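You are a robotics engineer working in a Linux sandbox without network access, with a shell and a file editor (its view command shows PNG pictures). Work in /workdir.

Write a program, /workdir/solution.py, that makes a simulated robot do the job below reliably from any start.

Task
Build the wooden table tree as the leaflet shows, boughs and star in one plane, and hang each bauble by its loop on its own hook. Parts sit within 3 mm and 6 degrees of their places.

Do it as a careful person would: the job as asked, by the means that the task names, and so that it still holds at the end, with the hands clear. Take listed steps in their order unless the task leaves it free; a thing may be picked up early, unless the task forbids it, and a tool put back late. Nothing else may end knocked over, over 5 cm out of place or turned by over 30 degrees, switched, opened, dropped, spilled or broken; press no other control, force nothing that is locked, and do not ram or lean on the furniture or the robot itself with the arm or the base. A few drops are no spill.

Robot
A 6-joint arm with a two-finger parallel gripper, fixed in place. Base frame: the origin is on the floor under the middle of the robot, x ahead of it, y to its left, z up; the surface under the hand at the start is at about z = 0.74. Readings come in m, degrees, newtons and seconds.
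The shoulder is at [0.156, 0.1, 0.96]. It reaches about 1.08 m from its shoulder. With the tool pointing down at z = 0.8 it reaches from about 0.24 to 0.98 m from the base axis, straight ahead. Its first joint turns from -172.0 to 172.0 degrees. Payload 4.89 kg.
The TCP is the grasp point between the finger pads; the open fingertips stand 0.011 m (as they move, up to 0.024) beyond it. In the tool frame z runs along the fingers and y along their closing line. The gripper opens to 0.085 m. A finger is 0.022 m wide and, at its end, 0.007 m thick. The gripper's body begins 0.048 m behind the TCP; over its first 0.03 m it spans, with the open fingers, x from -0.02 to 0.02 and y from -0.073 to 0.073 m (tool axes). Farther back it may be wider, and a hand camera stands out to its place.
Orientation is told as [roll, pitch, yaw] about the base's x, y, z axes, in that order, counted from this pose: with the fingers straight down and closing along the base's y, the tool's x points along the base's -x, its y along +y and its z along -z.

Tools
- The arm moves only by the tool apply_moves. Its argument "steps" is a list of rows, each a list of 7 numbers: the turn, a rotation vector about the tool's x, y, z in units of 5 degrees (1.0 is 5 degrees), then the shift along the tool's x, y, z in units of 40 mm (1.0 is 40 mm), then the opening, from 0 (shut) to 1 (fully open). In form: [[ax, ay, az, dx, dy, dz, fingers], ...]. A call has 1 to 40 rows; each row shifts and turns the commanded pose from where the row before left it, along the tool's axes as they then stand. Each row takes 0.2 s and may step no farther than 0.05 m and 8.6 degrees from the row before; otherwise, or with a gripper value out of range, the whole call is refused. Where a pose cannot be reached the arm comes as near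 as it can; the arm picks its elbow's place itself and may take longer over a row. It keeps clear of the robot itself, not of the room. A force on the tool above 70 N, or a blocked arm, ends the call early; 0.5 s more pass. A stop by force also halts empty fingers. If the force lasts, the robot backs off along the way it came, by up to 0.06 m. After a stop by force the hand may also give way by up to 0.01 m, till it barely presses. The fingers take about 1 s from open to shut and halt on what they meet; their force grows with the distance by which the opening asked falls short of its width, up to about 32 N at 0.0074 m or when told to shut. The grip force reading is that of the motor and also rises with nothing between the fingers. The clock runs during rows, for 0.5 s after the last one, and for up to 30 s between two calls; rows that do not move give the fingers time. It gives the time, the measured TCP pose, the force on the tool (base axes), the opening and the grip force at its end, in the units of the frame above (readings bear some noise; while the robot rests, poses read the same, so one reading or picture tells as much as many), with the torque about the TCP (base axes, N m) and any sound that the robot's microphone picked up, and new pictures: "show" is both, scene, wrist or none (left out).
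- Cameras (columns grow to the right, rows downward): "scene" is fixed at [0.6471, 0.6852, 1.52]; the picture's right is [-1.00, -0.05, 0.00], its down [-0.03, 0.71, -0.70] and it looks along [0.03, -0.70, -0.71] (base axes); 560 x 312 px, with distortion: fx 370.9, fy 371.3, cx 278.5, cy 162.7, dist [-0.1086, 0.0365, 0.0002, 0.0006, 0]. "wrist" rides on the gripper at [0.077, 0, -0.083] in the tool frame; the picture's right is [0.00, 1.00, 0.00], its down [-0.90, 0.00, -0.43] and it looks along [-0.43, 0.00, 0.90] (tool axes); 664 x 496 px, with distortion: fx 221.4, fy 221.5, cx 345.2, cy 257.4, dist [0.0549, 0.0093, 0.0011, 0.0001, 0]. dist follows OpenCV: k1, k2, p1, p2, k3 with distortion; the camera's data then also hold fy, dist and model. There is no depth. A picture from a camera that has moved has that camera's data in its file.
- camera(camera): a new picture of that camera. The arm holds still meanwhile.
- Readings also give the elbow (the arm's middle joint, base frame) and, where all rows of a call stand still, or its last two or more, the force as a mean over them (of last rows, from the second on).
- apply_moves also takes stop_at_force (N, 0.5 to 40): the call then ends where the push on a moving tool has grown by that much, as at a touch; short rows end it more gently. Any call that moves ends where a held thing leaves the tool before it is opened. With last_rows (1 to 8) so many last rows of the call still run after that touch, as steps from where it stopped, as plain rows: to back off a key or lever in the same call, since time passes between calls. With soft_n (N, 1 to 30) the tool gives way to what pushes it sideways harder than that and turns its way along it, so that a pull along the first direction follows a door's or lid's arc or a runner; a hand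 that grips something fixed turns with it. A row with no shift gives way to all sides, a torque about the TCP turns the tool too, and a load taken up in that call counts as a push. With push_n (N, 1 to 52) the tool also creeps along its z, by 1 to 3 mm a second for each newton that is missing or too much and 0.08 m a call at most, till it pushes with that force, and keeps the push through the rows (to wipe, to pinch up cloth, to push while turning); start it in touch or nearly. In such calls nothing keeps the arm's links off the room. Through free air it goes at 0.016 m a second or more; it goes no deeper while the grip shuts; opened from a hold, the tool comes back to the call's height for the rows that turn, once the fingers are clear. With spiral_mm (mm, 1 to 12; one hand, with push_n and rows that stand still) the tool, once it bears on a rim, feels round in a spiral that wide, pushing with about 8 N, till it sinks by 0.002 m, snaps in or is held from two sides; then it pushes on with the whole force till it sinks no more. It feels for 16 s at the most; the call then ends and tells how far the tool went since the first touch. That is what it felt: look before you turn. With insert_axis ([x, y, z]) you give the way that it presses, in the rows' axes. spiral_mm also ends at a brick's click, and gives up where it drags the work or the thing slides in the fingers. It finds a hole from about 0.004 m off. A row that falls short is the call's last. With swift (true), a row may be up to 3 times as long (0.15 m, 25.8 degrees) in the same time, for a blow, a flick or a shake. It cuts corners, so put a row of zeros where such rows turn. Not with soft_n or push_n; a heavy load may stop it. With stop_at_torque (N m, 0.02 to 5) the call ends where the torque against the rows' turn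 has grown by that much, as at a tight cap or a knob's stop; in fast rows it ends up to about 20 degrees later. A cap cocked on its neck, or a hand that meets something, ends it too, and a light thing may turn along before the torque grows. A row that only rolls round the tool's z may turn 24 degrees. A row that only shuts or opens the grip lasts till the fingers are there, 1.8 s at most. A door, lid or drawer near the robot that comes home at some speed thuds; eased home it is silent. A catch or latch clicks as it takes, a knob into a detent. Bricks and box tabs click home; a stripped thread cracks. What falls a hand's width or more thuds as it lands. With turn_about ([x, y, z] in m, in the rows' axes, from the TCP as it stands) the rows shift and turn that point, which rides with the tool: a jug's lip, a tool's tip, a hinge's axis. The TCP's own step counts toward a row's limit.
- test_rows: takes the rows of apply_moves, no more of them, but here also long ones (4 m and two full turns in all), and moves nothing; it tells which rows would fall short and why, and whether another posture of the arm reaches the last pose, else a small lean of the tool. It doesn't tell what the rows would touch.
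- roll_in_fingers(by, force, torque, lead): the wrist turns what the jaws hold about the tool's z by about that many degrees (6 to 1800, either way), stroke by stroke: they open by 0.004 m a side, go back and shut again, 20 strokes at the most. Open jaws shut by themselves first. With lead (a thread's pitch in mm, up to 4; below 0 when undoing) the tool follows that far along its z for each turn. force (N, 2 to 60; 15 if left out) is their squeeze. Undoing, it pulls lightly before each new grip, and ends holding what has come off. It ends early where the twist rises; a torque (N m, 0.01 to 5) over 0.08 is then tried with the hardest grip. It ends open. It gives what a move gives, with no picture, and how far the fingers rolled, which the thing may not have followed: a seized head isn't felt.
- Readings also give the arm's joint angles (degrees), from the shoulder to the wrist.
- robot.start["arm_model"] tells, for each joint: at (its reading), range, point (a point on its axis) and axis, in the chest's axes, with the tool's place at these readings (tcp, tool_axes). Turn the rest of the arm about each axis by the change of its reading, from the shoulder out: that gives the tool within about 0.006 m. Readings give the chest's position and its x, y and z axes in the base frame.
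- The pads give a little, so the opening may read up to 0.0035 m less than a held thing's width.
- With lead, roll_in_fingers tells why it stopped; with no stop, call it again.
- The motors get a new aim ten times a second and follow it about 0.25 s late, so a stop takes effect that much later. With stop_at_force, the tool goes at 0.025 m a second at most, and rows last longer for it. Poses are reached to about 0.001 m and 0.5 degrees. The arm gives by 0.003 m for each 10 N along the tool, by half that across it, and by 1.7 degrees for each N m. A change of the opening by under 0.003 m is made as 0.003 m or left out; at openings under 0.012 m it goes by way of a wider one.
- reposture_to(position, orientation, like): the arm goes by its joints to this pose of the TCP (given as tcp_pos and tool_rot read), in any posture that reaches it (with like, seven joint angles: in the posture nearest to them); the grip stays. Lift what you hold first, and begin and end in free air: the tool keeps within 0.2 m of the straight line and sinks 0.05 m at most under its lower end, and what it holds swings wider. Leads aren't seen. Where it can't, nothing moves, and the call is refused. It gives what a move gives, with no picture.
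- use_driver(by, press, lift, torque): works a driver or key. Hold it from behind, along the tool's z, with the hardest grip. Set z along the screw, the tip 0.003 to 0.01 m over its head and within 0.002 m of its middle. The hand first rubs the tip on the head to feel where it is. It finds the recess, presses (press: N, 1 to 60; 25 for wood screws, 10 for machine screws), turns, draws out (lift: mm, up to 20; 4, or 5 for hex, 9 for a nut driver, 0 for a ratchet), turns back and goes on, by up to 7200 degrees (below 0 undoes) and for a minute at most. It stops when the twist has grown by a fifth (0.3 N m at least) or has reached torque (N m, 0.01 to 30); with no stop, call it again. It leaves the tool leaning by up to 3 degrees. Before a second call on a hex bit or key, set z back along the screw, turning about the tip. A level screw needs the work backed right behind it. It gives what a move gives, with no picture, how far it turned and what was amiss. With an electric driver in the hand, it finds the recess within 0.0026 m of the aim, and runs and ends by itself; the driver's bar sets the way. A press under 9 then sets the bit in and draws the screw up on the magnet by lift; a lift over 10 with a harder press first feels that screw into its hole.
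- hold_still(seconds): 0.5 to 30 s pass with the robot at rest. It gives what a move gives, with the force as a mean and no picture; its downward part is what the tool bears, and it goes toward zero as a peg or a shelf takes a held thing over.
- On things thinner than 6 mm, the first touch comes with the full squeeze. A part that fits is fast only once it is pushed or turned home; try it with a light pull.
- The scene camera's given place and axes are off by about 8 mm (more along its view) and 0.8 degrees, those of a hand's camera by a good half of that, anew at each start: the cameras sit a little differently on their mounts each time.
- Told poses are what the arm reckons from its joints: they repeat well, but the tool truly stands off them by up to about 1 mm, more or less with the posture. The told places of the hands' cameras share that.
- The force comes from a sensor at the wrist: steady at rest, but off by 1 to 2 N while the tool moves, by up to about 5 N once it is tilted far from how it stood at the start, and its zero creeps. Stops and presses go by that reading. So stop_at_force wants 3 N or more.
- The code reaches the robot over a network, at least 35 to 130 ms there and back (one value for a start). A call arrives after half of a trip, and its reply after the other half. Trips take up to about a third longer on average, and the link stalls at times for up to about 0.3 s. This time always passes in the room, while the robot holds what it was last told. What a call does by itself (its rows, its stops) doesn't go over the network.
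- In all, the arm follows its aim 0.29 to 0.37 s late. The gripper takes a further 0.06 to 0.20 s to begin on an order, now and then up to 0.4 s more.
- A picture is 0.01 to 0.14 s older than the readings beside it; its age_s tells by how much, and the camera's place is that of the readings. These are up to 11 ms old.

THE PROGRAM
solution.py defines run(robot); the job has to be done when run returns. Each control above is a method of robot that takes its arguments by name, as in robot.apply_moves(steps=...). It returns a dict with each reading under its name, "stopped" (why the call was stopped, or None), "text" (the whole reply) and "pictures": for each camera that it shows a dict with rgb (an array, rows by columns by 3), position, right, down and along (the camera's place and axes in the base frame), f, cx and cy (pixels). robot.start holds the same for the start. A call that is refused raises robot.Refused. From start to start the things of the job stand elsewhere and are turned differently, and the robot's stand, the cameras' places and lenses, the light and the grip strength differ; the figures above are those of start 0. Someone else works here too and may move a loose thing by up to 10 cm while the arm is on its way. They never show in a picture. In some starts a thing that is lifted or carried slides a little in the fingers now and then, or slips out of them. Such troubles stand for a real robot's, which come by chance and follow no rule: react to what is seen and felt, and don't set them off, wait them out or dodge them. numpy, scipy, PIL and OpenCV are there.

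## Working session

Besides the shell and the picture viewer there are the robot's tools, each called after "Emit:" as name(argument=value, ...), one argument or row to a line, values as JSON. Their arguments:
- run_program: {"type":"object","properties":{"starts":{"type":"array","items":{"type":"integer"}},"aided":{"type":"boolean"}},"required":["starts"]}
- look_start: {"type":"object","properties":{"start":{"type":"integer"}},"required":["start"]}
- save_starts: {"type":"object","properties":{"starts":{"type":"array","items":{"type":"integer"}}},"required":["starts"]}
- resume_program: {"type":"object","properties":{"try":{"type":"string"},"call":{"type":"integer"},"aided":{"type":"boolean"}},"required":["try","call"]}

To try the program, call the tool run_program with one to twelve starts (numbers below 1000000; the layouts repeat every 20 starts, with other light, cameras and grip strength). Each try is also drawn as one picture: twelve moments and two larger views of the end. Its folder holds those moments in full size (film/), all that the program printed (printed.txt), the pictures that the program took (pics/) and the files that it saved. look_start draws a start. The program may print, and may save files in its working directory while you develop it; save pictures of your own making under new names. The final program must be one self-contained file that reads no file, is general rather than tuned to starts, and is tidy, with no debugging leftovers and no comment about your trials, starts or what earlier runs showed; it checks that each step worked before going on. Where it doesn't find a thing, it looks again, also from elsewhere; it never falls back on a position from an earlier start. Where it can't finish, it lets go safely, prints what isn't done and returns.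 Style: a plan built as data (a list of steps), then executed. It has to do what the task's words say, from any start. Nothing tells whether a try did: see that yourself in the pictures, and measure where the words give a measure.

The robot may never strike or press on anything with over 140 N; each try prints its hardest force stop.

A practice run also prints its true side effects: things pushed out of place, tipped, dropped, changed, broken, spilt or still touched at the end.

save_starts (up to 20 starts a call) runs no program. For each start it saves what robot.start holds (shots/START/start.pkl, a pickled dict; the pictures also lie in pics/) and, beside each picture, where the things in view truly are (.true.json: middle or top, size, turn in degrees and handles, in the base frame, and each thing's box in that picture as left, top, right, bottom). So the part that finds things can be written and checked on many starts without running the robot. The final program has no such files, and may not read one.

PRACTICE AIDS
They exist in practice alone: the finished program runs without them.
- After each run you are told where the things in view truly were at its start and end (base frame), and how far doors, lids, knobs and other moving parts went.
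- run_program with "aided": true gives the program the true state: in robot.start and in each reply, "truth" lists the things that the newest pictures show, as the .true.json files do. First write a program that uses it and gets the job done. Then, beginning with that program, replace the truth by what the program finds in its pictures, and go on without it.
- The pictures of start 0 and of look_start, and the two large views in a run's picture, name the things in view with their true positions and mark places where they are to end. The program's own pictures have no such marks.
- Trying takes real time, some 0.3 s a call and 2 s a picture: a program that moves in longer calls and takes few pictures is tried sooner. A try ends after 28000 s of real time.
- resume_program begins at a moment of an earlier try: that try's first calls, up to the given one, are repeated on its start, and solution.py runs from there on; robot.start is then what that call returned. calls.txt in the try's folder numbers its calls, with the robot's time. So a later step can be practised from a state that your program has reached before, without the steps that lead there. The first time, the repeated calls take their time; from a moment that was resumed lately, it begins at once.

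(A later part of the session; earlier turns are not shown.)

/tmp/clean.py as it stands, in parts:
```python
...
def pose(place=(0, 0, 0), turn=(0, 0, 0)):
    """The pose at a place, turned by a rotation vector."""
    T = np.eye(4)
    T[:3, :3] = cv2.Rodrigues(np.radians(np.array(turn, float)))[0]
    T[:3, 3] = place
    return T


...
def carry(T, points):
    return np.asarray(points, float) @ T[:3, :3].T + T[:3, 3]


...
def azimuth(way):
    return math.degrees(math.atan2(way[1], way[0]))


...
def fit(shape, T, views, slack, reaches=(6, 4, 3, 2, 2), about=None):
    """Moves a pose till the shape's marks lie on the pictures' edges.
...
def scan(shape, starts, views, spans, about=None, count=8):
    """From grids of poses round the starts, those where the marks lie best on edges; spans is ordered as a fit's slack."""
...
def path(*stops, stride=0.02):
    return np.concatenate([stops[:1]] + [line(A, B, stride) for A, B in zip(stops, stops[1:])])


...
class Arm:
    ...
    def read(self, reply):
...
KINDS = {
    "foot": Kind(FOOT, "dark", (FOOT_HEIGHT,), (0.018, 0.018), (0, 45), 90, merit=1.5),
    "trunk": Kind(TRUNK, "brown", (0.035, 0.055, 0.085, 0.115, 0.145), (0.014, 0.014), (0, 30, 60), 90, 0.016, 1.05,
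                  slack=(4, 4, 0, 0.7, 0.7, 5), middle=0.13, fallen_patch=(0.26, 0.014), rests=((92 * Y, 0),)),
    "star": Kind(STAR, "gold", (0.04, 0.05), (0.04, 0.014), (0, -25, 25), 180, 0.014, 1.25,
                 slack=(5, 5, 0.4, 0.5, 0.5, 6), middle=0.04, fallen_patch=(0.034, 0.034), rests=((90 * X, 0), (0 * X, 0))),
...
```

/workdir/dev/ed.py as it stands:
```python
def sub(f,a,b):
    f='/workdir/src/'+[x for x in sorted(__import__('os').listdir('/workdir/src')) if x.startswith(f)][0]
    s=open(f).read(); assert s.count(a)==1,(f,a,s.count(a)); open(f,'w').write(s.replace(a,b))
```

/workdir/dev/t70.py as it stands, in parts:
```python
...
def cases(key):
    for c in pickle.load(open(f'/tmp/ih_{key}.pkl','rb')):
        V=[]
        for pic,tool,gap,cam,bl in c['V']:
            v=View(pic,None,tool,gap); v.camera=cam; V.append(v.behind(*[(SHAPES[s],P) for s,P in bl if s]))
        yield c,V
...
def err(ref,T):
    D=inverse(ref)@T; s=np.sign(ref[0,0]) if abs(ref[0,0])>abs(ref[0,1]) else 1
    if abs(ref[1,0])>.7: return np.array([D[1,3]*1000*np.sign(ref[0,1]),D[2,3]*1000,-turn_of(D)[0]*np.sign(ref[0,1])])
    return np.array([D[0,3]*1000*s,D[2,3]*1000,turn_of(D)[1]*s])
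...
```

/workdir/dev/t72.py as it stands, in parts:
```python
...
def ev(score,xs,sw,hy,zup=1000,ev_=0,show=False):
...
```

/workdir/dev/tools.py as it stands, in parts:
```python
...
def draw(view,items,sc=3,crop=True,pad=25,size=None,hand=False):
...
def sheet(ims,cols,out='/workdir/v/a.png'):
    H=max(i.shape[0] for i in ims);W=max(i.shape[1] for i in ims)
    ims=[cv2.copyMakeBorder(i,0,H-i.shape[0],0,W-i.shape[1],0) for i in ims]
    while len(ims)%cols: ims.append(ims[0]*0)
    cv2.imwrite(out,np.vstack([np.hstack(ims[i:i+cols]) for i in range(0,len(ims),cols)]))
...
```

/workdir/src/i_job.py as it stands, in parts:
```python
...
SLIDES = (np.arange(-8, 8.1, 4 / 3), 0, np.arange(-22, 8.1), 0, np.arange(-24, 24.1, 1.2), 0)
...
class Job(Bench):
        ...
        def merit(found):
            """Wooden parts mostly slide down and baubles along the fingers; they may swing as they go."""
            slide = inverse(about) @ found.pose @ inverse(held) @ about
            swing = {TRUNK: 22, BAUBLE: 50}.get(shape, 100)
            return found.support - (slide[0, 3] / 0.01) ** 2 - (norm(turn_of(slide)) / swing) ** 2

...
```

```bash
cd /workdir && cat src/i_job.py
```

```text
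# ---------------------------------------------------------------- the job

LOOSE = (5, 5, 2, 6, 6, 10)  # the slack of a part that has fallen or is new in its place
SLIDES = (np.arange(-8, 8.1, 4 / 3), 0, np.arange(-22, 8.1), 0, np.arange(-24, 24.1, 1.2), 0)
PECKS = [0.9 * MM * math.sqrt(i) * heading(137.5 * i) for i in range(12)]
WIGGLE = ((1, 0, 3), (0, 1, -3), (-1, 0, 3), (0, -1, -3), (0, 0, 0))  # mm along x and y, degrees about z
PUSH = 5.0  # newtons
ROUNDS = 8  # how often a step may be taken up


class Job(Bench):
    """Carries out the plan's steps."""

    def __init__(self, robot):
        super().__init__(robot)
        self.width = 0.0  # of the load, between the fingers
        self.last_seen = {}  # the places of the parts that are lost
        self.misses = []  # the tool poses at which the fingers have failed to get hold of a part
        self.ways_back = []  # steps that lay each part back where it stood, or a bough on top of the trunk's holder

    def prepare(self):
        self.survey()
        spread = joined(self.others()).points
        corners = spread[ConvexHull(spread[:, :2]).vertices]
        places = [(part, self.carriers[part], self.where(part)) for part in (step.part for step in PLAN)]
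        places += [(part, "holder", self.where("holder") @ pose(HOLDER_HEIGHT * Z)) for part in BOUGH_HALVES]
        for part, onto, T in places:
            back = inverse(self.where(onto))
            x, y, z = carry(back, T[:3, 3])
            ground = tuple(map(tuple, carry(back, corners)[:, :2]))
            self.ways_back.append(Step("lay", part, onto, (x, y, z), z + 0.03, yaw=yaw_of(back @ T), ground=ground))

    def choose_plane(self):
        """Of the two planes that the square trunk allows, takes the one in which the rest is easier."""
        def cost(turn):
            things, total = dict(self.things), 0.0
            things["trunk"] = (TRUNK, self.where("trunk") @ pose(turn=turn * Z))
            for step in PLAN[1:]:
                way = best_way(step, things, grips(KINDS[step.part], things[step.part][1]))
                total += 100 if way is None else way[0] ** 2
                things[step.part] = (KINDS[step.part].shape, things[step.onto][1] @ pose(step.place))
            return total
        self.put("trunk", self.where("trunk") @ pose(turn=min((0, 90), key=cost) * Z))

    # ------------------------------------------------------------ how things stand

    def pose_of(self, part):
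        return self.where(part) if part in self.things else self.arm.pose @ self.load[1]

    def way(self, step):
        if self.load:
            return best_way(step, self.things, [Grip(0.0, inverse(self.load[1]), self.width)])
        T = self.where(step.part)
        holds = [Grip(hold.cost + 2 * sum(is_near(T @ hold.tool, miss, 0.015, 18) for miss in self.misses), hold.tool, hold.width)
                 for hold in grips(KINDS[step.part], T)]
        return best_way(step, self.things, holds)

    def way_back(self, part):
        return min((step for step in self.ways_back if step.part == part), key=lambda step: (self.way(step) or [math.inf])[0])

    def home(self, step):
        """The part's pose in its place; of those that look alike, the one that it is nearest to."""
        homes = [self.where(step.onto) @ upright(step.place, step.yaw + yaw) for yaw in range(0, 360, KINDS[step.part].period)]
        return min(homes, key=lambda T: apart(T, self.pose_of(step.part))[1])

    def is_threaded(self, step):
        x, y, z = carry(inverse(self.where(step.onto)), self.pose_of(step.part)[:3, 3])
        return step.action == "seat" and math.hypot(x, y) < 6 * MM and z < step.top and tilt_of(self.pose_of(step.part)) < FALLEN

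    def is_done(self, step):
        """A seated part can only be centred or else well off, so it is the height that tells."""
        if not {step.part, step.onto} <= set(self.things):
            return False
        T, home = self.where(step.part), self.home(step)
        if step.action == "hang":
            return is_near(T, home, 8 * MM, 180)
        return is_near(T, home, 7 * MM, 6) and abs(T[2, 3] - home[2, 3]) < 3.5 * MM

    def is_holding(self):
        self.arm.move(rest=3)
        return self.arm.gap > self.width - 3 * MM

    def lose(self, part):
        self.last_seen[part] = self.pose_of(part)[:3, 3]
        self.things.pop(part, None)

    def seek(self, step):
        """Looks for a lost part, first in its place or holder if it was lost there; tells whether it was found."""
        kind, lost_at = KINDS[step.part], self.last_seen[step.part]
        for move in [step] + [back for back in self.ways_back if back.part == step.part and kind.shape is not BAUBLE]:
            home = self.where(move.onto) @ upright(move.place, move.yaw)
            if norm(home[:2, 3] - lost_at[:2]) < 0.05:
                self.note(step.part, home, move.onto)
                views = self.views_round(carry(home, kind.middle * Z), 0.1 + kind.middle)
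                del self.things[step.part]
                views = self.screened(views)
                turned, asides = [home @ pose(turn=yaw * Z) for yaw in range(-75, 91, 15)], np.arange(-18, 19, 3)
                heights = np.arange(0, max(move.top - move.place[2], 0) / MM + 5, 2)
                starts = [T for spans in ((0, 0, heights), (asides, asides, 0))
                          for T in scan(kind.shape, turned, views, (*spans, 0, 0, (-5, 0, 5)))]
                found = best_fit(kind.shape, starts, views, (3, 3, 2, 4, 4, 5))
                if is_seen(kind.shape, found):
                    self.note(step.part, found.pose, move.onto)
                    return True
        searched = []
        for place in [lost_at] + [carry(self.where(move.onto), move.place) for move in (PLAN[0], *self.ways_back)]:
            if all(norm(place[:2] - other[:2]) > 0.15 for other in searched):
                searched.append(place)
                if self.find_fallen(step.part, place):
                    return True
        return False

    def check_load(self, name, *views):
        """Measures how the part sits in the fingers, where it may have slid."""
        shape, held = self.load
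        if self.arm.gap < self.width - 3 * MM:
            raise Trouble(f"the {name} has slipped")
        views = [view.behind(*self.others()).from_tool() for view in views]
        slack = {BAUBLE: (1, 1.5, 2, 6, 1.5, 8), TRUNK: (2, 2, 0.7, 2, 0.7, 2)}.get(shape, (0.5, 2, 0.4, 2, 0.5, 2))
        plumb = 0 if shape is BAUBLE else azimuth(self.arm.pose[2, [2, 0]])
        about = pose(carry(held, 0 * Z if shape is TRUNK else KINDS[name].middle * Z), plumb * Y)

        def merit(found):
            """Wooden parts mostly slide down and baubles along the fingers; they may swing as they go."""
            slide = inverse(about) @ found.pose @ inverse(held) @ about
            swing = {TRUNK: 22, BAUBLE: 50}.get(shape, 100)
            return found.support - (slide[0, 3] / 0.01) ** 2 - (norm(turn_of(slide)) / swing) ** 2

        found = fit(shape, held, views, slack)
        if found.support < 0.9:
            if shape is BAUBLE:
                starts = [held] + scan(BALL, [held], views, (0, 0, np.arange(-18, 8.1), 0, 0, 0), about, 4)
                ball = best_fit(BALL, starts, views, (0.7, 1, 2, 0, 0, 0), (3, 2, 2), about).pose
                starts = [ball @ pose(turn=roll * X) for roll in (0, -7, 7, -14, 14)]
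                slid = best_fit(shape, starts, views, slack, (4, 3, 2, 2), merit=merit)
            else:
                starts = scan(shape, [held], views, SLIDES, about, 16)
                slid = best_fit(shape, starts, views, (1.5, 2, 3, 2, 3, 2), (4, 3, 2, 2), about, merit=merit)
            found = slid if merit(slid) > merit(found) + 0.05 else found
        if found.support < SEEN - 0.18:
            raise Trouble(f"the {name} does not sit in the fingers as it should")
        self.load = (shape, found.pose)

    # ------------------------------------------------------------ picking up and letting go

    def take(self, step):
        name, kind, arm = step.part, KINDS[step.part], self.arm
        slack = LOOSE if name in self.last_seen else kind.slack
        turns = (0, 20, -20, 40, -40) if kind.shape is TRUNK else (0,)
        for _ in range(5):
            way, before = self.way(step), self.where(name)
            if way is None:
                raise Trouble(f"the {name} cannot be reached")
            grasp, width = before @ way[1].tool, way[1].width
            arm.opening = opening_for(kind, width)
            views = self.glances(hover(grasp, kind), 0.045, 0.0)
            if not self.measure(name, views, slack, turns):
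                if name in self.last_seen or not self.follow(name) or self.where(name) is before:
                    self.lose(name)
                    raise Trouble(f"the {name} is not where it was")
            elif is_near(before, self.where(name), 0.01, 12):
                change, pads = self.where(name) @ inverse(before), carry(grasp, PADS)
                if self.close_on(name, upright(carry(change, pads), turn_of(change)[2]) @ pose(-pads) @ grasp, width, views, slack):
                    if not self.is_threaded(step):
                        arm.go(shifted(arm.pose, 0.05 * Z), stride=0.01)
                    return
        raise Trouble(f"the {name} would not be picked up")

    def close_on(self, name, grasp, width, views, slack):
        """Goes in on a part and grips it if it is still there; tells whether the fingers hold it."""
        kind, arm = KINDS[name], self.arm
        if (arm.feel(hover(grasp, kind), grasp, stride=0.005, rest=2, show="wrist")
                and fit(kind.shape, self.where(name), self.screened([arm.view], name), slack, (2, 2)).support > SEEN - 0.2):
            self.measure(name, views + [arm.view], slack)
            held = inverse(arm.pose) @ self.where(name)
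            arm.fingers(0.0)
            if abs(arm.gap - width + MM) < 3.5 * MM:
                cocked = arm.gap > width + 0.4 * MM
                self.load, self.width = (kind.shape, held if cocked else squared(kind, held)), width
                del self.things[name]
                return True
            arm.fingers(opening_for(kind, width))
        self.misses.append(grasp)
        arm.move(hover(grasp, kind), stride=0.01)
        return False

    def let_go(self, step):
        """Opens the fingers, backs off and looks where the part has stayed."""
        arm = self.arm
        self.note(step.part, self.pose_of(step.part), step.onto)
        self.load = None
        arm.fingers(release_for(step, self.width))
        views, slack = [arm.look(backed_off(arm.pose), stride=0.012)], (3, 3, 2, 8, 8, 15)
        if step.action == "hang":
            self.put(step.part, self.home(step))
        elif step.action == "seat":
            T = self.where(step.part)
            views = self.views_round(carry(T, KINDS[step.part].middle * Z), 0.14, facing(T, 90, 45, 135), 2)
            slack = (3, 3, 2, 1, 1, 3)
            self.measure(step.onto, views, (3, 3, 0, 0.5, 0.5, 0))
        if step.action == "lay" or not self.measure(step.part, views, slack):
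            self.lose(step.part)
        elif step.action == "seat" and self.is_done(step):
            self.put(step.part, shifted(self.where(step.part), (self.home(step) - self.where(step.part))[2, 3] * Z))

    # ------------------------------------------------------------ bringing a part to its place

    def line_up(self, step):
        """Brings the load near the way into its place and measures both; gives the load's poses along that way."""
        looked_from = None
        for _ in range(5):
            way = self.way(step)
            if way is None:
                raise Trouble(f"the {step.part} cannot be brought to its place")
            stages = [self.where(step.onto) @ stage for stage in lead_in(step, way[2])]
            front = stages[0] @ inverse(self.load[1])
            if looked_from is not None and is_near(front, looked_from, 0.025, 30):
                return stages
            views = self.glances(front, 0.0) if step.action == "lay" else self.peeks(front, step.onto, (*step.place[:2], step.top))
            self.check_load(step.part, *views)
            looked_from = front
            if step.action != "lay" and not self.measure_onto(step.onto, views):
                if not self.follow(step.onto):
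                    raise Trouble(f"the {step.onto} is not where it was")
                looked_from = front if step.action == "hang" else None
        raise Trouble(f"the {step.onto} would not stay in its place")

    def measure_onto(self, name, views):
        if name == "trunk":
            return self.measure(name, views, (3, 3, 0.6, 1, 1, 1), height=0.03)
        if name != "foot":
            return self.measure(name, views, (3, 3, 0.7, 1.5, 2, 2))
        if not self.measure(name, views, (4, 4, 0, 0, 0, 3), (0, 15, -15)):
            return False
        self.put(name, fit(FOOT_HOLE, self.where(name), self.screened(views, name), (1, 1, 0, 0, 0, 3), (3, 2, 2)).pose)
        return True

    def off(self, T):
        """Where the load is, seen from a pose."""
        return (inverse(T) @ self.arm.pose @ self.load[1])[:3, 3]

    def aim(self, T):
        """Brings the load to a pose; the arm moves in small jumps, so it may take a second go."""
        for _ in range(2):
            self.arm.go(T @ inverse(self.load[1]), stride=0.01, rest=1)
            if np.abs(self.off(T)[:2]).max() < 0.5 * MM:
                break

    def slide(self, T, height, stride, force=TOUCH):
        """Moves the load along a pose's z till it touches or has this height there; gives the height reached."""
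        self.arm.feel(shifted(self.arm.pose, (height - self.off(T)[2]) * T[:3, 2]), stride=stride, force=force)
        return self.off(T)[2]

    def wiggle(self, home):
        """Presses lightly and works the load about, which frees it where it has jammed."""
        now, grip = home @ pose(self.off(home)), inverse(self.load[1])
        self.arm.go(*[now @ pose((x * MM, y * MM, -2 * MM), turn * Z) @ grip for x, y, turn in WIGGLE])

    def enter(self, step, home):
        """Feels for the mouth of the close fit and works the load into it; failing that, takes it off again."""
        mouth = step.mouth - step.place[2]
        for i, peck in enumerate(PECKS):
            if self.off(home)[2] < mouth - 5 * MM:
                break
            if i % 4 == 0:
                self.slide(home, mouth + 8 * MM, 0.005)
                self.check_load(step.part, self.arm.look(self.arm.pose))
                if self.off(home)[2] > mouth + 14 * MM:
                    break
            self.aim(home @ pose(peck + (mouth + 3 * MM) * Z))
            if self.slide(home, mouth - 8 * MM, 0.0012, PUSH) > mouth - 5 * MM:
                self.wiggle(home)
                self.slide(home, mouth - 8 * MM, 0.0012, PUSH)
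        if self.off(home)[2] > mouth - 5 * MM:
            self.aim(home @ pose((self.off(home)[2] + 3 * MM) * Z))
            self.slide(home, step.top + 0.03 - step.place[2], 0.005)
            raise Trouble(f"the {step.part} does not go in")

    def seat(self, step):
        if not self.is_threaded(step):
            self.arm.go(self.line_up(step)[0] @ inverse(self.load[1]), stride=0.02)
        home = self.home(step)
        self.enter(step, home)
        for force in (PUSH, PUSH, 1.5 * PUSH, 2 * PUSH, 3 * PUSH):
            if self.off(home)[2] < 6 * MM or self.slide(home, 4 * MM, 0.004, force) < 6 * MM:
                self.slide(home, -4 * MM, 0.0012, force + PUSH / 2)
            self.check_load(step.part, self.arm.look(self.arm.pose))
            if self.off(home)[2] < 3 * MM:
                break
            self.wiggle(home)

    def hang(self, step):
        arm, stages = self.arm, self.line_up(step)
        tool = [stage @ inverse(self.load[1]) for stage in stages]

        def check_loop(stage):
            self.check_load(step.part, arm.view)
            if norm(carry(self.pose_of(step.part), LOOP_HEIGHT * Z) - carry(stage, LOOP_HEIGHT * Z)) > 4 * MM:
                raise Trouble(f"the {step.part}'s loop is off the line of its hook")

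        arm.look(*(self.way_to(tool[0]) or tool[:1]), stride=0.02)
        check_loop(stages[0])
        tool = [stage @ inverse(self.load[1]) for stage in stages]
        try:
            if not arm.feel(*tool[:3], stride=0.004, rest=2, show="wrist"):
                raise Trouble(f"the {step.part} has met something on the way to its hook")
            check_loop(stages[2])
        except Trouble:
            if self.is_holding():
                arm.move(*[T for T in tool[1::-1] if apart(T, tool[2])[0] > apart(arm.pose, tool[2])[0]], stride=0.004)
            raise
        arm.feel(stages[3] @ inverse(self.load[1]), stride=0.002)

    def lay(self, step):
        above, down = (stage @ inverse(self.load[1]) for stage in self.line_up(step))
        self.arm.go(above, stride=0.02)
        if self.arm.feel(shifted(down, 3 * MM * Z), stride=0.003):
            self.arm.feel(shifted(down, -8 * MM * Z), stride=0.001)

    # ------------------------------------------------------------ seeing a step through

    def perform(self, step):
        if not self.load:
            self.take(step)
        getattr(self, step.action)(step)
        self.let_go(step)

    def carry_out(self, step):
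        """Works at a step till it is done; tells whether it is.

        A part that lies or is held so that it cannot go to its place is first laid back where it came from.
        """
        for _ in range(ROUNDS):
            try:
                if not (self.load or step.part in self.things or self.seek(step)):
                    print(f"The {step.part} is nowhere to be seen.")
                    return False
                if self.is_done(step):
                    return True
                self.perform(step if self.is_threaded(step) or self.way(step) else self.way_back(step.part))
            except Trouble as trouble:
                print(f"Setback: {trouble}.")
                if self.load and not self.is_holding():
                    self.set_down(step.part)
        if self.load and not self.is_threaded(step):
            with contextlib.suppress(Trouble):
                self.perform(self.way_back(step.part))
        if self.load:
            self.set_down(step.part)
        return self.is_done(step)

    def set_down(self, part):
        """Lowers whatever is still between the fingers onto what is under it, and lets go."""
        arm = self.arm
        if arm.gap > 3 * MM:
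            arm.move(shifted(arm.pose, (TABLE - arm.pose[2, 3]) * Z), stride=0.004, stop_at_force=TOUCH)
        self.lose(part)
        self.load = None
        arm.fingers(opening_for(KINDS[part], self.width))
        if self.is_clear(backed_off(arm.pose)):
            arm.move(backed_off(arm.pose), stride=0.012)

    def fallen_since(self, steps):
        """Looks the tree over, and gives up for lost the baubles of these steps that do not show on their hooks."""
        T = self.where("long bough")
        views = self.views_round(carry(T, 0.06 * Z), 0.2, facing(T, 50, 130, 90))
        gone = [step for step in steps if not self.measure(step.part, views, (3, 3, 2, 5, 5, 15))]
        if gone:
            self.follow("foot")
        for step in gone:
            self.lose(step.part)
        return gone

    def work_through(self, plan, done):
        """Carries out the plan and adds its steps to a set as they are done; all builds on the seated parts."""
        for step in plan:
            if self.carry_out(step):
                done.add(step)
            elif step.action == "seat":
                return
            if step.part == "trunk":
                self.choose_plane()
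        gone = self.fallen_since([step for step in plan if step.action == "hang" and step in done])
        done.difference_update(gone)
        done.update(filter(self.carry_out, gone))


def run(robot):
    job, done = Job(robot), set()
    try:
        job.prepare()
        job.work_through(PLAN, done)
    except Trouble as trouble:
        print(f"Stopped: {trouble}.")
    left = [step.part for step in PLAN if step not in done]
    print("Not done: " + ", ".join(left) if left else "The tree is built and its baubles hang.")
```

```bash
cd /workdir && ls /tmp/cand*.pkl /tmp/ih_*.pkl 2>/dev/null; cat dev/t72.py; cat dev/db.sh; awk 'length>120' src/*.py | wc -l
```

```text
/tmp/cand0.pkl
/tmp/cand1.pkl
/tmp/ih_long.pkl
/tmp/ih_medium.pkl
/tmp/ih_short.pkl
/tmp/ih_star.pkl
/tmp/ih_trunk.pkl
import pickle,numpy as np,collections,itertools
np.set_printoptions(precision=2,suppress=True,linewidth=180)
D=pickle.load(open('/tmp/cand0.pkl','rb'))+pickle.load(open('/tmp/cand1.pkl','rb'))
for d in D:
    for c in d['cands']:
        F=c['F']; off,st,w,w0=F.T if len(F) else np.ones((4,1))
        c['soft']=np.average((st>5)*np.exp(-.5*(off/.6)**2),weights=w)
        c['softs']=np.average(st/(st+8)*np.exp(-.5*(off/.6)**2),weights=w)
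        c['W']=w.sum()
def bad(c): return max(abs(c['err'][0])/1.8,abs(c['err'][1])/2.5,abs(c['err'][2])/2)
def ev(score,xs,sw,hy,zup=1000,ev_=0,show=False):
    n=collections.Counter()
    for d in D:
        cs=d['cands']; tk=d['key']=='trunk'; Wm=np.mean([c['W'] for c in cs])
        m=[((c[score]-.4)*c['W']/Wm if ev_ else c[score])-(c['x']/(20 if tk else xs))**2-(c['turn']/(22 if tk else sw))**2-(max(c['z'],0)/zup)**2+(hy if i==0 else 0) for i,c in enumerate(cs)]
        k=0 if cs[0]['sup']>=.9 else int(np.argmax(m)); b=bad(cs[k])
        if b>1:
            n[d['mode'],'t' if tk else 's' if d['key']=='star' else 'b']+=1
            if b>2: n[d['mode'],'gross']+=1
            if show:
                f=lambda i:f"[{i} sup {cs[i]['sup']:.2f} {cs[i][score]:.2f} W{cs[i]['W']:.0f} err {cs[i]['err'].round(1)} x {cs[i]['x']:.1f} z {cs[i]['z']:.0f} turn {cs[i]['turn']:.0f}]"
                good=[i for i in np.argsort(m)[::-1] if bad(cs[i])<=1]
                print(d['key'],d['run'],d['n'],d['mode'],f(k),f(good[0]) if good else '-')
    return ' '.join(f"{m}:"+'/'.join(str(n[m,k]) for k in('t','b','s','gross')) for m in('none','slid'))
if __name__=='__main__':
  print(len(D))
  for score in('sup','soft','softs'):
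    for e in (0,1):
      for xs,hy in ((20,.05),(10,.05),(6,.05),(4,.05),(6,.1),(4,.1)):
        print(score,e,xs,hy,ev(score,xs,100,hy,1000,e))
#!/bin/bash
cd /workdir; cat src/*.py dev/harness.py > solution.py
34
```

```bash
cd /workdir && cat > /tmp/e.py <<'E'
import sys; sys.path.insert(0,'dev')
from t72 import *
for hy in (.03,.05,.07,.08,.1,.12,.15):
    print(hy, ev('sup',10,100,hy))
print(ev('sup',10,100,.08,show=True))
E
python3 /tmp/e.py
```

```text
0.03 none:5/2/3/1 slid:6/25/7/5
0.05 none:4/0/1/0 slid:6/25/7/5
0.07 none:2/0/1/0 slid:6/25/7/5
0.08 none:2/0/1/0 slid:6/25/7/5
0.1 none:2/0/0/0 slid:6/24/7/5
0.12 none:2/0/0/0 slid:6/26/7/5
0.15 none:2/0/0/0 slid:8/28/7/7
trunk 034_start121 22 slid [1 sup 0.82 0.82 W38 err [-2.1 -0.8  1.1] x 3.1 z -7 turn 2] -
trunk 035_start139 22 none [4 sup 0.80 0.80 W39 err [-0.5  2.6  0.8] x 0.5 z 3 turn 1] [2 sup 0.77 0.77 W39 err [-1.1  1.6 -0.3] x 1.1 z 2 turn 0]
star 027_start84 102 slid [1 sup 0.82 0.82 W37 err [2.  0.7 0.7] x -2.3 z -5 turn 1] -
star 034_start130 99 slid [1 sup 0.71 0.71 W77 err [3.2 3.6 1.4] x -2.8 z -8 turn 7] -
star 034_start130 102 slid [6 sup 0.80 0.80 W53 err [-12.2  -9.4  21.7] x -1.1 z -22 turn 17] -
long 034_start130 42 slid [0 sup 0.61 0.61 W51 err [-0.7  2.9  1.7] x 0.9 z 0 turn 1] [1 sup 0.56 0.56 W50 err [ 0.6  1.4 -0.3] x 0.2 z -1 turn 3]
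long 035_start138 38 slid [8 sup 0.54 0.54 W85 err [-3.9 -1.1 -1.7] x 2.6 z -10 turn 10] [1 sup 0.46 0.46 W102 err [0.5 1.5 1.6] x -2.9 z -8 turn 13]
medium 027_start82 60 slid [5 sup 0.71 0.71 W80 err [ 1.3 -2.2 -2.2] x -0.5 z -7 turn 3] -
medium 035_start132 57 slid [2 sup 0.65 0.65 W80 err [-0.1 -1.9 -2.1] x 0.4 z -5 turn 2] [0 sup 0.57 0.57 W91 err [-0.   1.9  0.4] x -0.4 z -2 turn 1]
medium 035_start137 61 slid [3 sup 0.82 0.82 W40 err [ 1.2 -4.9 -4. ] x -1.0 z -15 turn 1] [1 sup 0.81 0.81 W45 err [ 0.2 -0.5 -0.6] x -0.9 z -11 turn 4]
medium 035_start143 58 slid [4 sup 0.75 0.75 W80 err [ 0.3 -2.9 -2.6] x 0.3 z -10 turn 7] [1 sup 0.68 0.68 W91 err [-0.5  1.3  0.8] x 0.1 z -6 turn 4]
medium 036_start145 57 slid [5 sup 0.76 0.76 W80 err [ 0.8 -4.  -3. ] x -0.2 z -9 turn 8] [1 sup 0.68 0.68 W90 err [0.  1.1 1. ] x -0.6 z -4 turn 4]
medium 036_start154 62 slid [2 sup 0.74 0.74 W80 err [-0.3 -3.8 -3.1] x 0.7 z -7 turn 4] [0 sup 0.50 0.50 W91 err [-0.7  1.8  1. ] x -0.2 z -2 turn 1]
short 027_start80 79 slid [1 sup 0.83 0.83 W96 err [ 1.9 -0.4 -0.7] x -2.3 z -11 turn 7] -
short 027_start80 82 slid [1 sup 0.86 0.86 W48 err [ 1.8 -0.4 -0.8] x -1.9 z -6 turn 1] -
short 035_start141 80 slid [5 sup 0.75 0.75 W96 err [-2.3 -0.5  1.3] x 0.9 z -8 turn 12] -
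short 036_start147 78 slid [1 sup 0.81 0.81 W94 err [-1.9 -0.3  0.4] x 2.4 z -11 turn 2] -
short 036_start154 81 slid [2 sup 0.85 0.85 W95 err [-3.  -0.6  1.3] x -0.1 z -11 turn 15] -
trunk 027_start83 19 slid [2 sup 0.82 0.82 W78 err [-2.5 -0.6  1.1] x 2.6 z -10 turn 1] [3 sup 0.67 0.67 W77 err [ 0.8 -0.1 -1.3] x -0.8 z -9 turn 1]
trunk 027_start83 22 none [0 sup 0.77 0.77 W39 err [-2.1 -0.2  0.1] x 2.1 z -0 turn 0] [8 sup 0.76 0.76 W39 err [-1.7  0.5  0.9] x 1.7 z 0 turn 1]
trunk 027_start83 22 slid [2 sup 0.83 0.83 W39 err [-2.   0.   0.5] x 2.0 z -11 turn 0] -
trunk 027_start85 22 slid [6 sup 0.80 0.80 W39 err [-2.3 -0.2  1. ] x 2.3 z -6 turn 1] [2 sup 0.72 0.72 W38 err [-1.1  0.7 -0.1] x 1.0 z -5 turn 0]
trunk 034_start126 22 slid [6 sup 0.80 0.80 W39 err [-2.2 -0.   1.2] x 2.4 z -7 turn 1] [2 sup 0.74 0.74 W38 err [-1.2  0.8  0.5] x 1.4 z -6 turn 0]
trunk 036_start148 22 slid [12 sup 0.82 0.82 W38 err [-2.4 -0.1  0.8] x 1.9 z -4 turn 1] -
star 027_start81 99 slid [2 sup 0.75 0.75 W76 err [2.6 1.1 0.3] x -3.1 z -9 turn 2] -
star 027_start81 102 none [2 sup 0.84 0.84 W38 err [2.  0.4 0. ] x -2.0 z 0 turn 1] [0 sup 0.72 0.72 W38 err [ 0.5 -0.3  0.2] x -0.7 z -0 turn 1]
star 027_start81 102 slid [1 sup 0.83 0.83 W38 err [2.2 0.6 0.1] x -2.6 z -6 turn 3] -
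star 034_start122 97 slid [0 sup 0.52 0.52 W122 err [ 3.6  8.8 -8.1] x -0.1 z -0 turn 3] [1 sup 0.71 0.71 W77 err [1.1 0.6 0.4] x -3.5 z -8 turn 9]
star 035_start136 99 slid [1 sup 0.80 0.80 W42 err [-2.1 -0.7 -0.2] x -1.0 z -11 turn 11] -
long 034_start127 41 slid [8 sup 0.60 0.60 W95 err [-1.5  3.   2.1] x 0.2 z -5 turn 5] [3 sup 0.51 0.51 W82 err [ 0.4 -0.7 -1.8] x -0.5 z -9 turn 1]
long 034_start130 39 slid [2 sup 0.63 0.63 W100 err [-0.6  3.6  1.4] x 0.4 z -0 turn 2] -
medium 034_start131 58 slid [9 sup 0.48 0.48 W91 err [ 3.8  0.6 -8.5] x -2.1 z -3 turn 7] -
medium 035_start135 57 slid [3 sup 0.73 0.73 W81 err [ 1.7 -4.2 -3.5] x -0.9 z -11 turn 2] [1 sup 0.71 0.71 W91 err [ 0.5 -0.3 -0.4] x -0.6 z -7 turn 5]
medium 036_start147 62 slid [8 sup 0.81 0.81 W39 err [ 1.4 -3.8 -3.2] x -0.9 z -9 turn 6] [1 sup 0.78 0.78 W40 err [ 0.2 -0.2  0. ] x -0.7 z -6 turn 3]
medium 036_start154 65 slid [4 sup 0.82 0.82 W40 err [-0.  -3.5 -3. ] x 0.4 z -14 turn 6] [1 sup 0.74 0.74 W40 err [-0.5 -0.1 -0.6] x 0.2 z -11 turn 8]
medium 036_start163 59 slid [3 sup 0.71 0.71 W80 err [-0.1 -3.8 -3.1] x -2.1 z -15 turn 13] [1 sup 0.64 0.64 W92 err [-1.1  1.4  1.2] x -2.4 z -10 turn 17]
short 034_start130 80 slid [2 sup 0.81 0.81 W98 err [ 1.8 -0.1 -0.5] x -4.6 z -11 turn 13] [7 sup 0.81 0.81 W98 err [ 1.7 -0.2 -0.4] x -4.5 z -11 turn 13]
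short 035_start141 83 slid [0 sup 0.68 0.68 W50 err [-0.2  4.2  4.7] x 0.1 z -0 turn 1] [3 sup 0.73 0.73 W48 err [-1.8 -0.4  1.1] x 2.7 z -5 turn 4]
short 036_start150 82 slid [2 sup 0.67 0.67 W49 err [0.3 2.4 2.5] x -1.6 z -9 turn 10] -
short 036_start152 92 slid [1 sup 0.85 0.85 W48 err [-2.  -0.7  0.8] x 2.1 z -11 turn 1] -
short 036_start154 84 slid [5 sup 0.82 0.82 W45 err [ 0.3 -2.2 -3.4] x -0.9 z -13 turn 2] [6 sup 0.75 0.75 W47 err [-0.6 -0.2 -0.3] x -0.9 z -11 turn 5]
none:2/0/1/0 slid:6/25/7/5
```

```bash
cd /workdir && cat dev/t69.py; cat dev/t71.py; cat dev/tools.py | head -60
```

```text
exec(open('/workdir/dev/tools.py').read())
# dataset of first two in-hand checks with no true slide; reference = pose at the grasp
MID={'trunk':.133,'star':.0364}
runs=sorted(os.path.basename(p) for p in glob.glob('/workdir/runs/0*_start*') if os.path.basename(p)[:3] in('027','034','035','036'))
C=collections.defaultdict(list)
for run in runs:
    L,F=runlog(run); seen=set(); cnt=collections.Counter(); ref={}
    for i,f in enumerate(F):
        if not f['shape'] or f['shape'] in('BAUBLE','BALL') or not f['views']: continue
        n,cam,bl=f['views'][-1]
        if norm(cam[:3,3])>.2 or n in seen: continue
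        seen.add(n); tool=tool_of(L[n]); name={'TRUNK':'trunk','STAR':'star'}.get(f['shape'],f['shape']); key={'trunk':'stepped'}.get(name,name.split()[0])
        tr=[t for t in L[n]['truth'] if key in t['name']]; cnt[name]+=1
        if cnt[name]==1: ref[name]=f['T']
        if not tr or cnt[name]>2: continue
        tr=tr[0]; W=tool@ref[name]; e=(carry(W,MID.get(name,.017)*Z)-tr['centre'])*1000
        if norm(e)>2.6 or abs(e[2])>1.7 or abs(tilt_of(W)-tr['tilt'])>1.4: continue
        V=[({k:v for k,v in L[m]['pictures']['wrist'].items()},tool_of(L[m]),L[m]['finger_gap'],cam,bl) for m,cam,bl in f['views']]
        C[name].append(dict(run=run,n=n,k=cnt[name],tool=tool,ref=ref[name],V=V,e=e))
    _logs.clear()
for name in C: pickle.dump(C[name],open(f'/tmp/ih_{name.split()[0]}.pkl','wb')); print(name,len(C[name]))
exec(open('/workdir/dev/t70.py').read().split("if __name__")[0])
part=int(sys.argv[1]); rng=np.random.default_rng(part); out=[]
def feats(sh,T,V):
    F=[]
    for v in V:
        m=matches(v,sh,T,2)
        if m:
            idx,px,nr,w=marks_in_sight(v,sh,T); off,st=find_edges(v,px,nr,sh.radii[idx]*v.focal[0]/norm(carry(T,sh.points[idx])-v.eye),2)
            F.append(np.c_[np.abs(off),st,m[4],w])
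    return np.concatenate(F).astype(np.float32) if F else np.zeros((0,4))
for key,name in NAMES.items():
    if key not in sys.argv[2:]: continue
    sh=KINDS[name].shape
    for j,(c,V) in enumerate(cases(key)):
        if j//2%2!=part: continue
        plumb=azimuth(c['tool'][2,[2,0]]); mid=KINDS[name].middle*Z*(key!='trunk')
        for mode in ('none','slid'):
            held=c['ref']
            if mode=='slid':
                A=pose(carry(held,mid),plumb*Y); d=rng.uniform(2,19 if key=='trunk' else 13)
                turn=rng.choice([-1,1])*min(d*rng.uniform(0,.25 if key=='trunk' else 1.5),22)
                held=A@inverse(pose((rng.normal()*.6*MM,0,-d*MM),turn*Y))@inverse(A)@held
            about=pose(carry(held,mid),plumb*Y)
            fs=[fit(sh,held,V,(2,2,.7,2,.7,2) if key=='trunk' else (.5,2,.4,2,.5,2))]+[fit(sh,T,V,(1.5,2,3,2,3,2),(4,3,2,2),about) for T in scan(sh,[held],V,SLIDES,about,16)]
            cs=[]
            for f in fs:
                s=inverse(about)@f.pose@inverse(held)@about
                cs.append(dict(sup=f.support,err=err(c['ref'],f.pose),x=s[0,3]*1000,z=s[2,3]*1000,turn=norm(turn_of(s)),F=feats(sh,f.pose,V)))
            out.append(dict(key=key,run=c['run'],n=c['n'],k=c['k'],mode=mode,cands=cs))
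pickle.dump(out,open(f'/tmp/cand{part}.pkl','wb'))
import sys,pickle,glob,os,json
sys.path.insert(0,'/workdir/dev')
for f in sorted(glob.glob('/workdir/src/*.py')): exec(compile(open(f).read(),f,'exec'),globals())
np.set_printoptions(precision=2,suppress=True,linewidth=180)
def tool_of(r):
    T=pose(r['tcp_pos']); T[:3,:3]=Rotation.from_euler('xyz',r['tool_rot'],degrees=True).as_matrix()@np.diag([-1.,1,-1]); return T
def loadviews(run,mount):
    return [View(r['pictures']['wrist'],mount,tool_of(r),r['finger_gap']) for r in pickle.load(open(f'/workdir/runs/{run}/log.pkl','rb')) if isinstance(r,dict) and r.get('pictures') and 'wrist' in r['pictures']]
def draw(view,items,sc=3,crop=True,pad=25,size=None,hand=False):
    im=np.ascontiguousarray(view.image.astype(np.uint8)[...,::-1]); im=(255*(im/255.)**0.8).astype(np.uint8)
    im=cv2.resize(im,None,fx=sc,fy=sc,interpolation=cv2.INTER_CUBIC); allp=[]
    for shape,T in items:
        idx,px,n,w=marks_in_sight(view,shape.seen_from(carry(inverse(T),view.eye)),T); allp.append(px)
        for p in px: cv2.circle(im,tuple(np.round(((p+.5)*sc-.5)*16).astype(int)),16,(255,0,255),-1,cv2.LINE_AA,4)
    if hand:
        s,T=view.blockers[0]
        for c in s.corners:
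            P=carry(T,c); P=np.concatenate([a+(b-a)*np.linspace(0,1,12)[:,None] for a in P for b in P]); P=P[(P-view.eye)@view.camera[:3,2]>0.01]
            cv2.polylines(im,[cv2.convexHull((view.project(P)*sc).astype(np.int32))],True,(0,255,255),1)
    if crop and allp and len(np.concatenate(allp)):
        p=np.concatenate(allp); c=(p.min(0)+p.max(0))/2; h=(p.max(0)-p.min(0)).max()/2+pad
        im=cv2.getRectSubPix(im,(int(2*h*sc),int(2*h*sc)),tuple(float(x) for x in c*sc))
    if size: im=cv2.resize(im,(size,int(size*im.shape[0]/im.shape[1])),interpolation=cv2.INTER_AREA)
    return im
def sheet(ims,cols,out='/workdir/v/a.png'):
    H=max(i.shape[0] for i in ims);W=max(i.shape[1] for i in ims)
    ims=[cv2.copyMakeBorder(i,0,H-i.shape[0],0,W-i.shape[1],0) for i in ims]
    while len(ims)%cols: ims.append(ims[0]*0)
    cv2.imwrite(out,np.vstack([np.hstack(ims[i:i+cols]) for i in range(0,len(ims),cols)]))
def sp(T): return f"{np.round(T[:3,3]*1000,2)} yaw {yaw_of(T):.2f} up {np.round(np.degrees(T[:2,2]),2)}"
def survey_run(n): return [os.path.basename(p) for p in glob.glob(f'/workdir/runs/00[789]_start{n}')][0]
def survey(n,mount=None): return loadviews(survey_run(n),mount)
def truths(n):
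    out={}
    for r in pickle.load(open(f'/workdir/runs/{survey_run(n)}/log.pkl','rb')):
        for t in r.get('truth',[]): out[t['name'],tuple(t['centre'])]=t
    return list(out.values())
def true_of(ts,name): return [t for t in ts if name in t['name']]
SHAPES={k:v for k,v in list(globals().items()) if isinstance(v,Shape)}; SHAPES.update({n:k.shape for n,k in KINDS.items() if 'bough' in n})
_logs={}
def runlog(run):
    if run not in _logs: _logs[run]=(pickle.load(open(f'/workdir/runs/{run}/log.pkl','rb')),pickle.load(open(f'/workdir/runs/{run}/fits.pkl','rb')))
    return _logs[run]
def fitviews(run,i):
    L,F=runlog(run); f=F[i]; V=[]
    for n,cam,bl in f['views']:
        r=L[n]; v=View(r['pictures']['wrist'],None,tool_of(r),r['finger_gap']); v.camera=cam; v.n=n; V.append(v.behind(*[(SHAPES[s],P) for s,P in bl if s]))
    return f,V
```

```bash
cd /workdir && cat dev/t70.py | head -30; cat > /tmp/r.py <<'E'
exec(open('/workdir/dev/t70.py').read().split("if __name__")[0])
ims=[]
for c,V in cases('medium'):
    if c['run'] in ('036_start145','036_start154') and c['k']==1:
        sh=KINDS['medium bough'].shape
        held=c['ref']; plumb=azimuth(c['tool'][2,[2,0]]); about=pose(carry(held,.017*Z),plumb*Y)
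        f0=fit(sh,held,V,(.5,2,.4,2,.5,2))
        fs=[fit(sh,T,V,(1.5,2,3,2,3,2),(4,3,2,2),about) for T in scan(sh,[held],V,SLIDES,about,16)]
        f1=max(fs,key=lambda f:f.support)
        print(c['run'],f0.support,err(c['ref'],f0.pose),f1.support,err(c['ref'],f1.pose))
        if c['run']=='036_start145':
          for f in (f0,f1):
            for v in V: ims.append(draw(v,[(sh,f.pose)],size=640))
sheet(ims,2)
E
python3 /tmp/r.py
```

```text
exec(open('/workdir/dev/tools.py').read())
def cases(key):
    for c in pickle.load(open(f'/tmp/ih_{key}.pkl','rb')):
        V=[]
        for pic,tool,gap,cam,bl in c['V']:
            v=View(pic,None,tool,gap); v.camera=cam; V.append(v.behind(*[(SHAPES[s],P) for s,P in bl if s]))
        yield c,V
NAMES={'trunk':'trunk','star':'star','long':'long bough','medium':'medium bough','short':'short bough'}
def err(ref,T):
    D=inverse(ref)@T; s=np.sign(ref[0,0]) if abs(ref[0,0])>abs(ref[0,1]) else 1
    if abs(ref[1,0])>.7: return np.array([D[1,3]*1000*np.sign(ref[0,1]),D[2,3]*1000,-turn_of(D)[0]*np.sign(ref[0,1])])
    return np.array([D[0,3]*1000*s,D[2,3]*1000,turn_of(D)[1]*s])
if __name__=='__main__':
  for key,name in NAMES.items():
    R=collections.defaultdict(list); sh=KINDS[name].shape
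    for c,V in cases(key):
        about=pose(carry(c['ref'],KINDS[name].middle*Z*(key!='trunk')),azimuth(c['tool'][2,[2,0]])*Y)
        a=fit(sh,c['ref'],V,(2,2,.7,2,.7,2) if key=='trunk' else (.5,2,.4,2,.5,2)); b=fit(sh,c['ref'],V,(1.5,2,3,2,3,2),(4,3,2,2),about)
        R[round((180-tilt_of(c['tool']))/12)*12].append(np.r_[a.support,err(c['ref'],a.pose),b.support,err(c['ref'],b.pose)])
    for l,r in sorted(R.items()): print(name,'lean',l,len(r),'\n   med',np.median(r,0),'\n   std',np.std(r,0))
036_start145 0.7961379738683144 [ 0.05 -0.38 -0.02] 0.6803237034876956 [0.07 1.09 1.04]
036_start154 0.6887425495792201 [-0.6  -0.19 -0.26] 0.7108033661715365 [-2.   -0.28  0.27]
```

View /workdir/v/a.png

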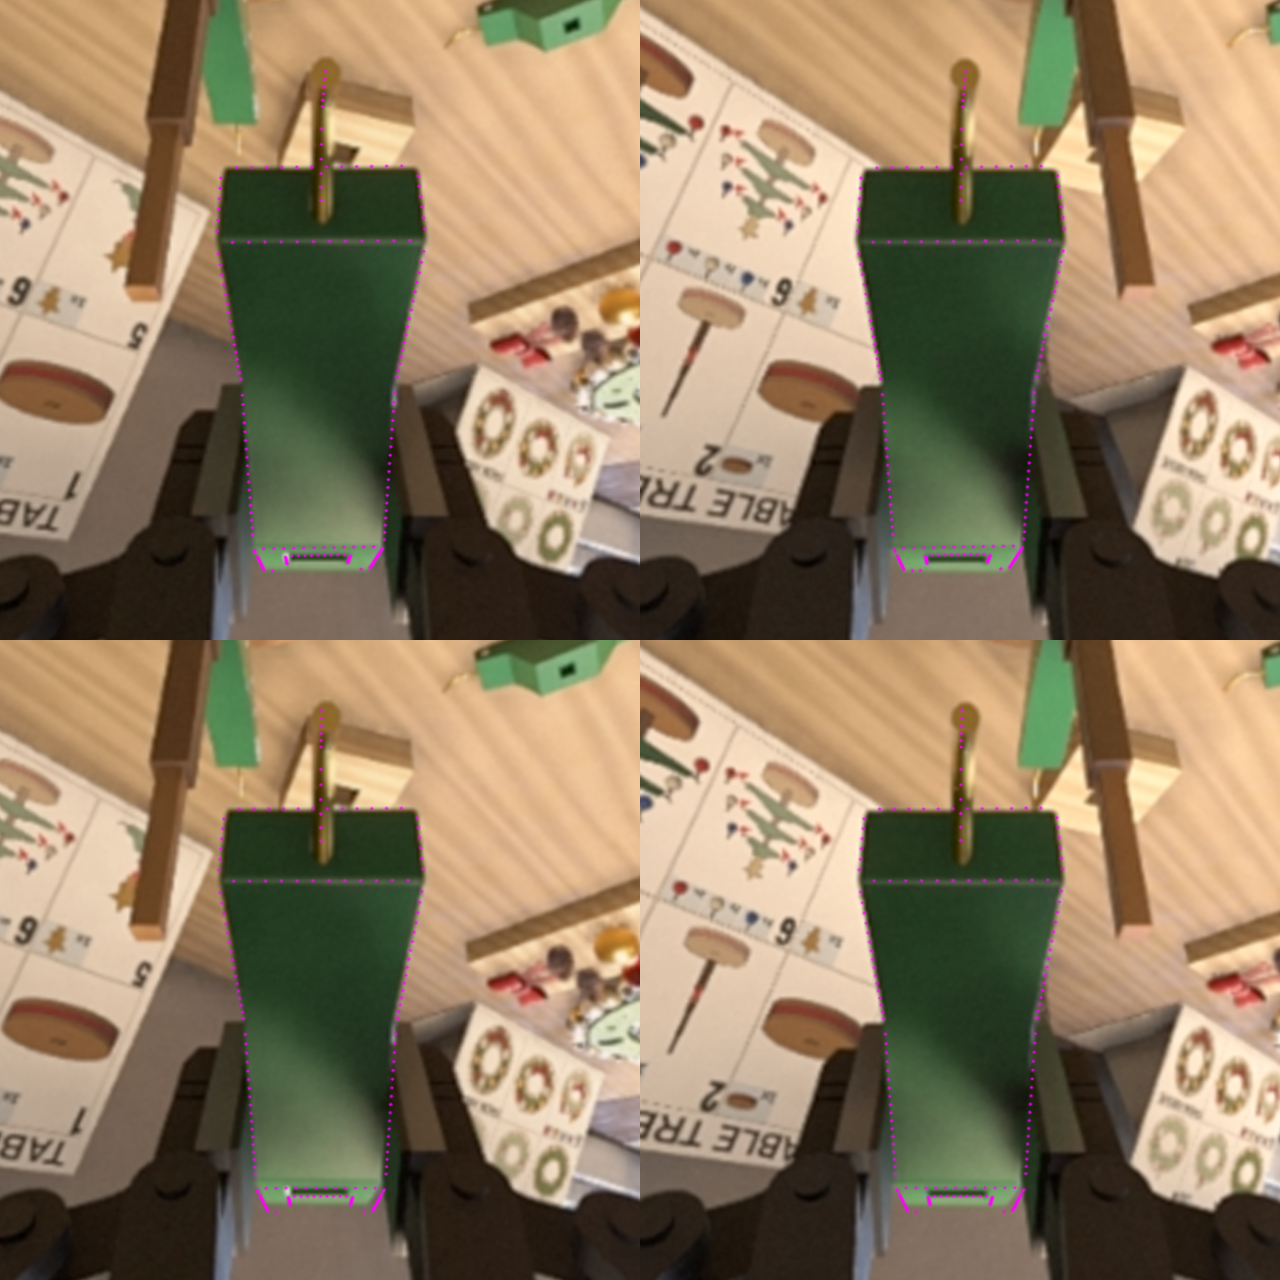

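```bash
cd /workdir && python3 - <<'E'
exec(open('dev/ed.py').read())
sub('i_', "merit(found) + 0.05 else found", "merit(found) + 0.1 else found")
E
awk 'length>120 {print FILENAME":"FNR": "length": "$0}' src/*.py
```

```text
src/c_vision.py:32: 126:         return cv2.GaussianBlur(np.dstack([(right * right).sum(2), (right * down).sum(2), (down * down).sum(2)]), (0, 0), 0.8)
src/c_vision.py:207: 123:     """From grids of poses round the starts, those where the marks lie best on edges; spans is ordered as a fit's slack."""
src/d_finding.py:41: 125:     along, across = np.moveaxis(np.abs(carry(upright((0, 0, 0), -yaw), np.dstack(np.meshgrid(steps, steps, [0])))), 2, 0)[:2]
src/d_finding.py:91: 125:     """The likeliest thing of a kind that stands at this level near a place, or None; sure tells if the camera is checked."""
src/d_finding.py:117: 122:     starts = [resting(shape, middle @ pose(turn=yaw * Z) @ pose(turn=tilt) @ pose(-kind.middle * Z, spin * Z), spot[2, 3])
src/d_finding.py:120: 122:     spans = (np.arange(-along, along, 4), np.arange(-6, 7, 2), np.arange(-3, 16, 3), 0, np.arange(-10, 11, 5), (-4, 0, 4))
src/d_finding.py:122: 131:         ball = best_fit(BALL, scan(BALL, [middle], views, (*[np.arange(-12, 13, 2)] * 3, 0, 0, 0)), views, (3, 3, 3, 0, 0, 0)).pose
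src/d_finding.py:124: 125:     return best_fit(shape, scan(shape, starts, views, spans, middle, 24), views, (2, 2, 2, 10, 10, 10), (4, 3, 2, 2), middle)
src/d_finding.py:138: 126:             most, best = on.sum(), upright(ends.mean() * heading(yaw) + ahead[on].mean() * heading(yaw + 90) + TABLE * Z, yaw)
src/e_room.py:68: 121:         angles = np.c_[joints - self.low, self.high - joints, np.maximum(MAST[0] - joints[:, 0], joints[:, 1] - MAST[1])]
src/e_room.py:110: 127:     bases = [end, end @ pose((0, 0, -0.06))] + [shifted(end, 0.05 * heading(yaw_of(end) + turn)) for turn in (0, 90, 180, 270)]
src/e_room.py:112: 128:     bases += [upright(SHOULDER, turn) @ pose(-SHOULDER) @ shifted(end, 0.55 * unit(outward) - outward) for turn in (0, -25, 25)]
src/g_plan.py:14: 124:                  slack=(5, 5, 0.4, 0.5, 0.5, 6), middle=0.04, fallen_patch=(0.034, 0.034), rests=((90 * X, 0), (0 * X, 0))),
src/g_plan.py:16: 121:                   middle=0.017, fallen_patch=(2 * half * MM, BOUGH_WIDTH), rests=((0 * X, 0), (90 * X, 0), (180 * X, 0)))
src/g_plan.py:20: 131:                                          rests=tuple((tilt * Y, spin) for tilt in range(12, 111, 14) for spin in (0, 45, 90, 135)))
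src/g_plan.py:81: 129:     for lean, back, roll in itertools.product(range(10, 56, 5), np.arange(0, 0.3 * kind.patch[0], 0.008), (0, -10, 10, -18, 18)):
src/g_plan.py:152: 130:     changes = np.array([math.hypot(x, y) / 0.1 + abs(wrap(yaw, 180)) / 90 if step.onto == "table" else 1 + math.hypot(x, y) / 0.03
src/g_plan.py:165: 122:     """The ways a part may come to its place, cheapest first: their costs, and its poses in the frame of what takes it."""
src/g_plan.py:175: 135:         ways = [(abs(wrap(yaw, 180)) / 45 + tilt / 8 + lift / 3, home @ pose(lift * MM * Z, tilt * heading(axis)) @ pose(turn=yaw * Z))
src/h_bench.py:8: 126: LEAFLET_VIEWS = ((-0.03, 0.13, 1.08, 0, 0), (-0.03, -0.13, 1.08, 0, 0), (-0.03, -0.12, 1.07, 65, 20), (-0.07, 0, 1.07, 0, 30),
src/h_bench.py:9: 123:                  (-0.03, 0.12, 1.07, -65, 20), (0, 0, 1.09, 100, -10), (0, 0, 1.09, -90, -10))  # ahead, left, z, yaw, lean
src/h_bench.py:85: 122:             return weights @ np.exp(-norm(shape.points[index] - point) / 0.04 - max(apart(middle, tool)[0], 0.045) / 0.12)
src/h_bench.py:106: 127:                      for extra in (0, 0.06, 0.12) for lean in (25, 10, 40) for aside in ((0.12, -0.12) if self.load else (0,)))
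src/h_bench.py:123: 124:         found = best_fit(shape, [T @ pose(turn=turn * Z) for turn in turns], self.screened(views, name), slack, about=about)
src/h_bench.py:136: 135:         found = best_fit(whole, [T] + scan(whole, starts, views, (shifts, shifts, 0, 0, 0, 0), about, 16), views, (4, 4, 0.5, 0, 0, 4))
src/h_bench.py:145: 121:         for spot in sightings(kind, self.screened(self.views_round(np.r_[around[:2], TABLE])), levels, around, 0.35)[:3]:
src/h_bench.py:150: 131:                 lacks_loop = kind.shape is BAUBLE and not is_seen(BAUBLE, fit(LOOP, found.pose, views, (0, 0, 0, 2, 2, 2), (2, 2)))
src/i_job.py:56: 130:         holds = [Grip(hold.cost + 2 * sum(is_near(T @ hold.tool, miss, 0.015, 18) for miss in self.misses), hold.tool, hold.width)
src/i_job.py:61: 126:         return min((step for step in self.ways_back if step.part == part), key=lambda step: (self.way(step) or [math.inf])[0])
src/i_job.py:65: 127:         homes = [self.where(step.onto) @ upright(step.place, step.yaw + yaw) for yaw in range(0, 360, KINDS[step.part].period)]
src/i_job.py:70: 129:         return step.action == "seat" and math.hypot(x, y) < 6 * MM and z < step.top and tilt_of(self.pose_of(step.part)) < FALLEN
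src/i_job.py:165: 132:                 if self.close_on(name, upright(carry(change, pads), turn_of(change)[2]) @ pose(-pads) @ grasp, width, views, slack):
src/i_job.py:175: 124:                 and fit(kind.shape, self.where(name), self.screened([arm.view], name), slack, (2, 2)).support > SEEN - 0.2):
src/i_job.py:221: 131:             views = self.glances(front, 0.0) if step.action == "lay" else self.peeks(front, step.onto, (*step.place[:2], step.top))
```

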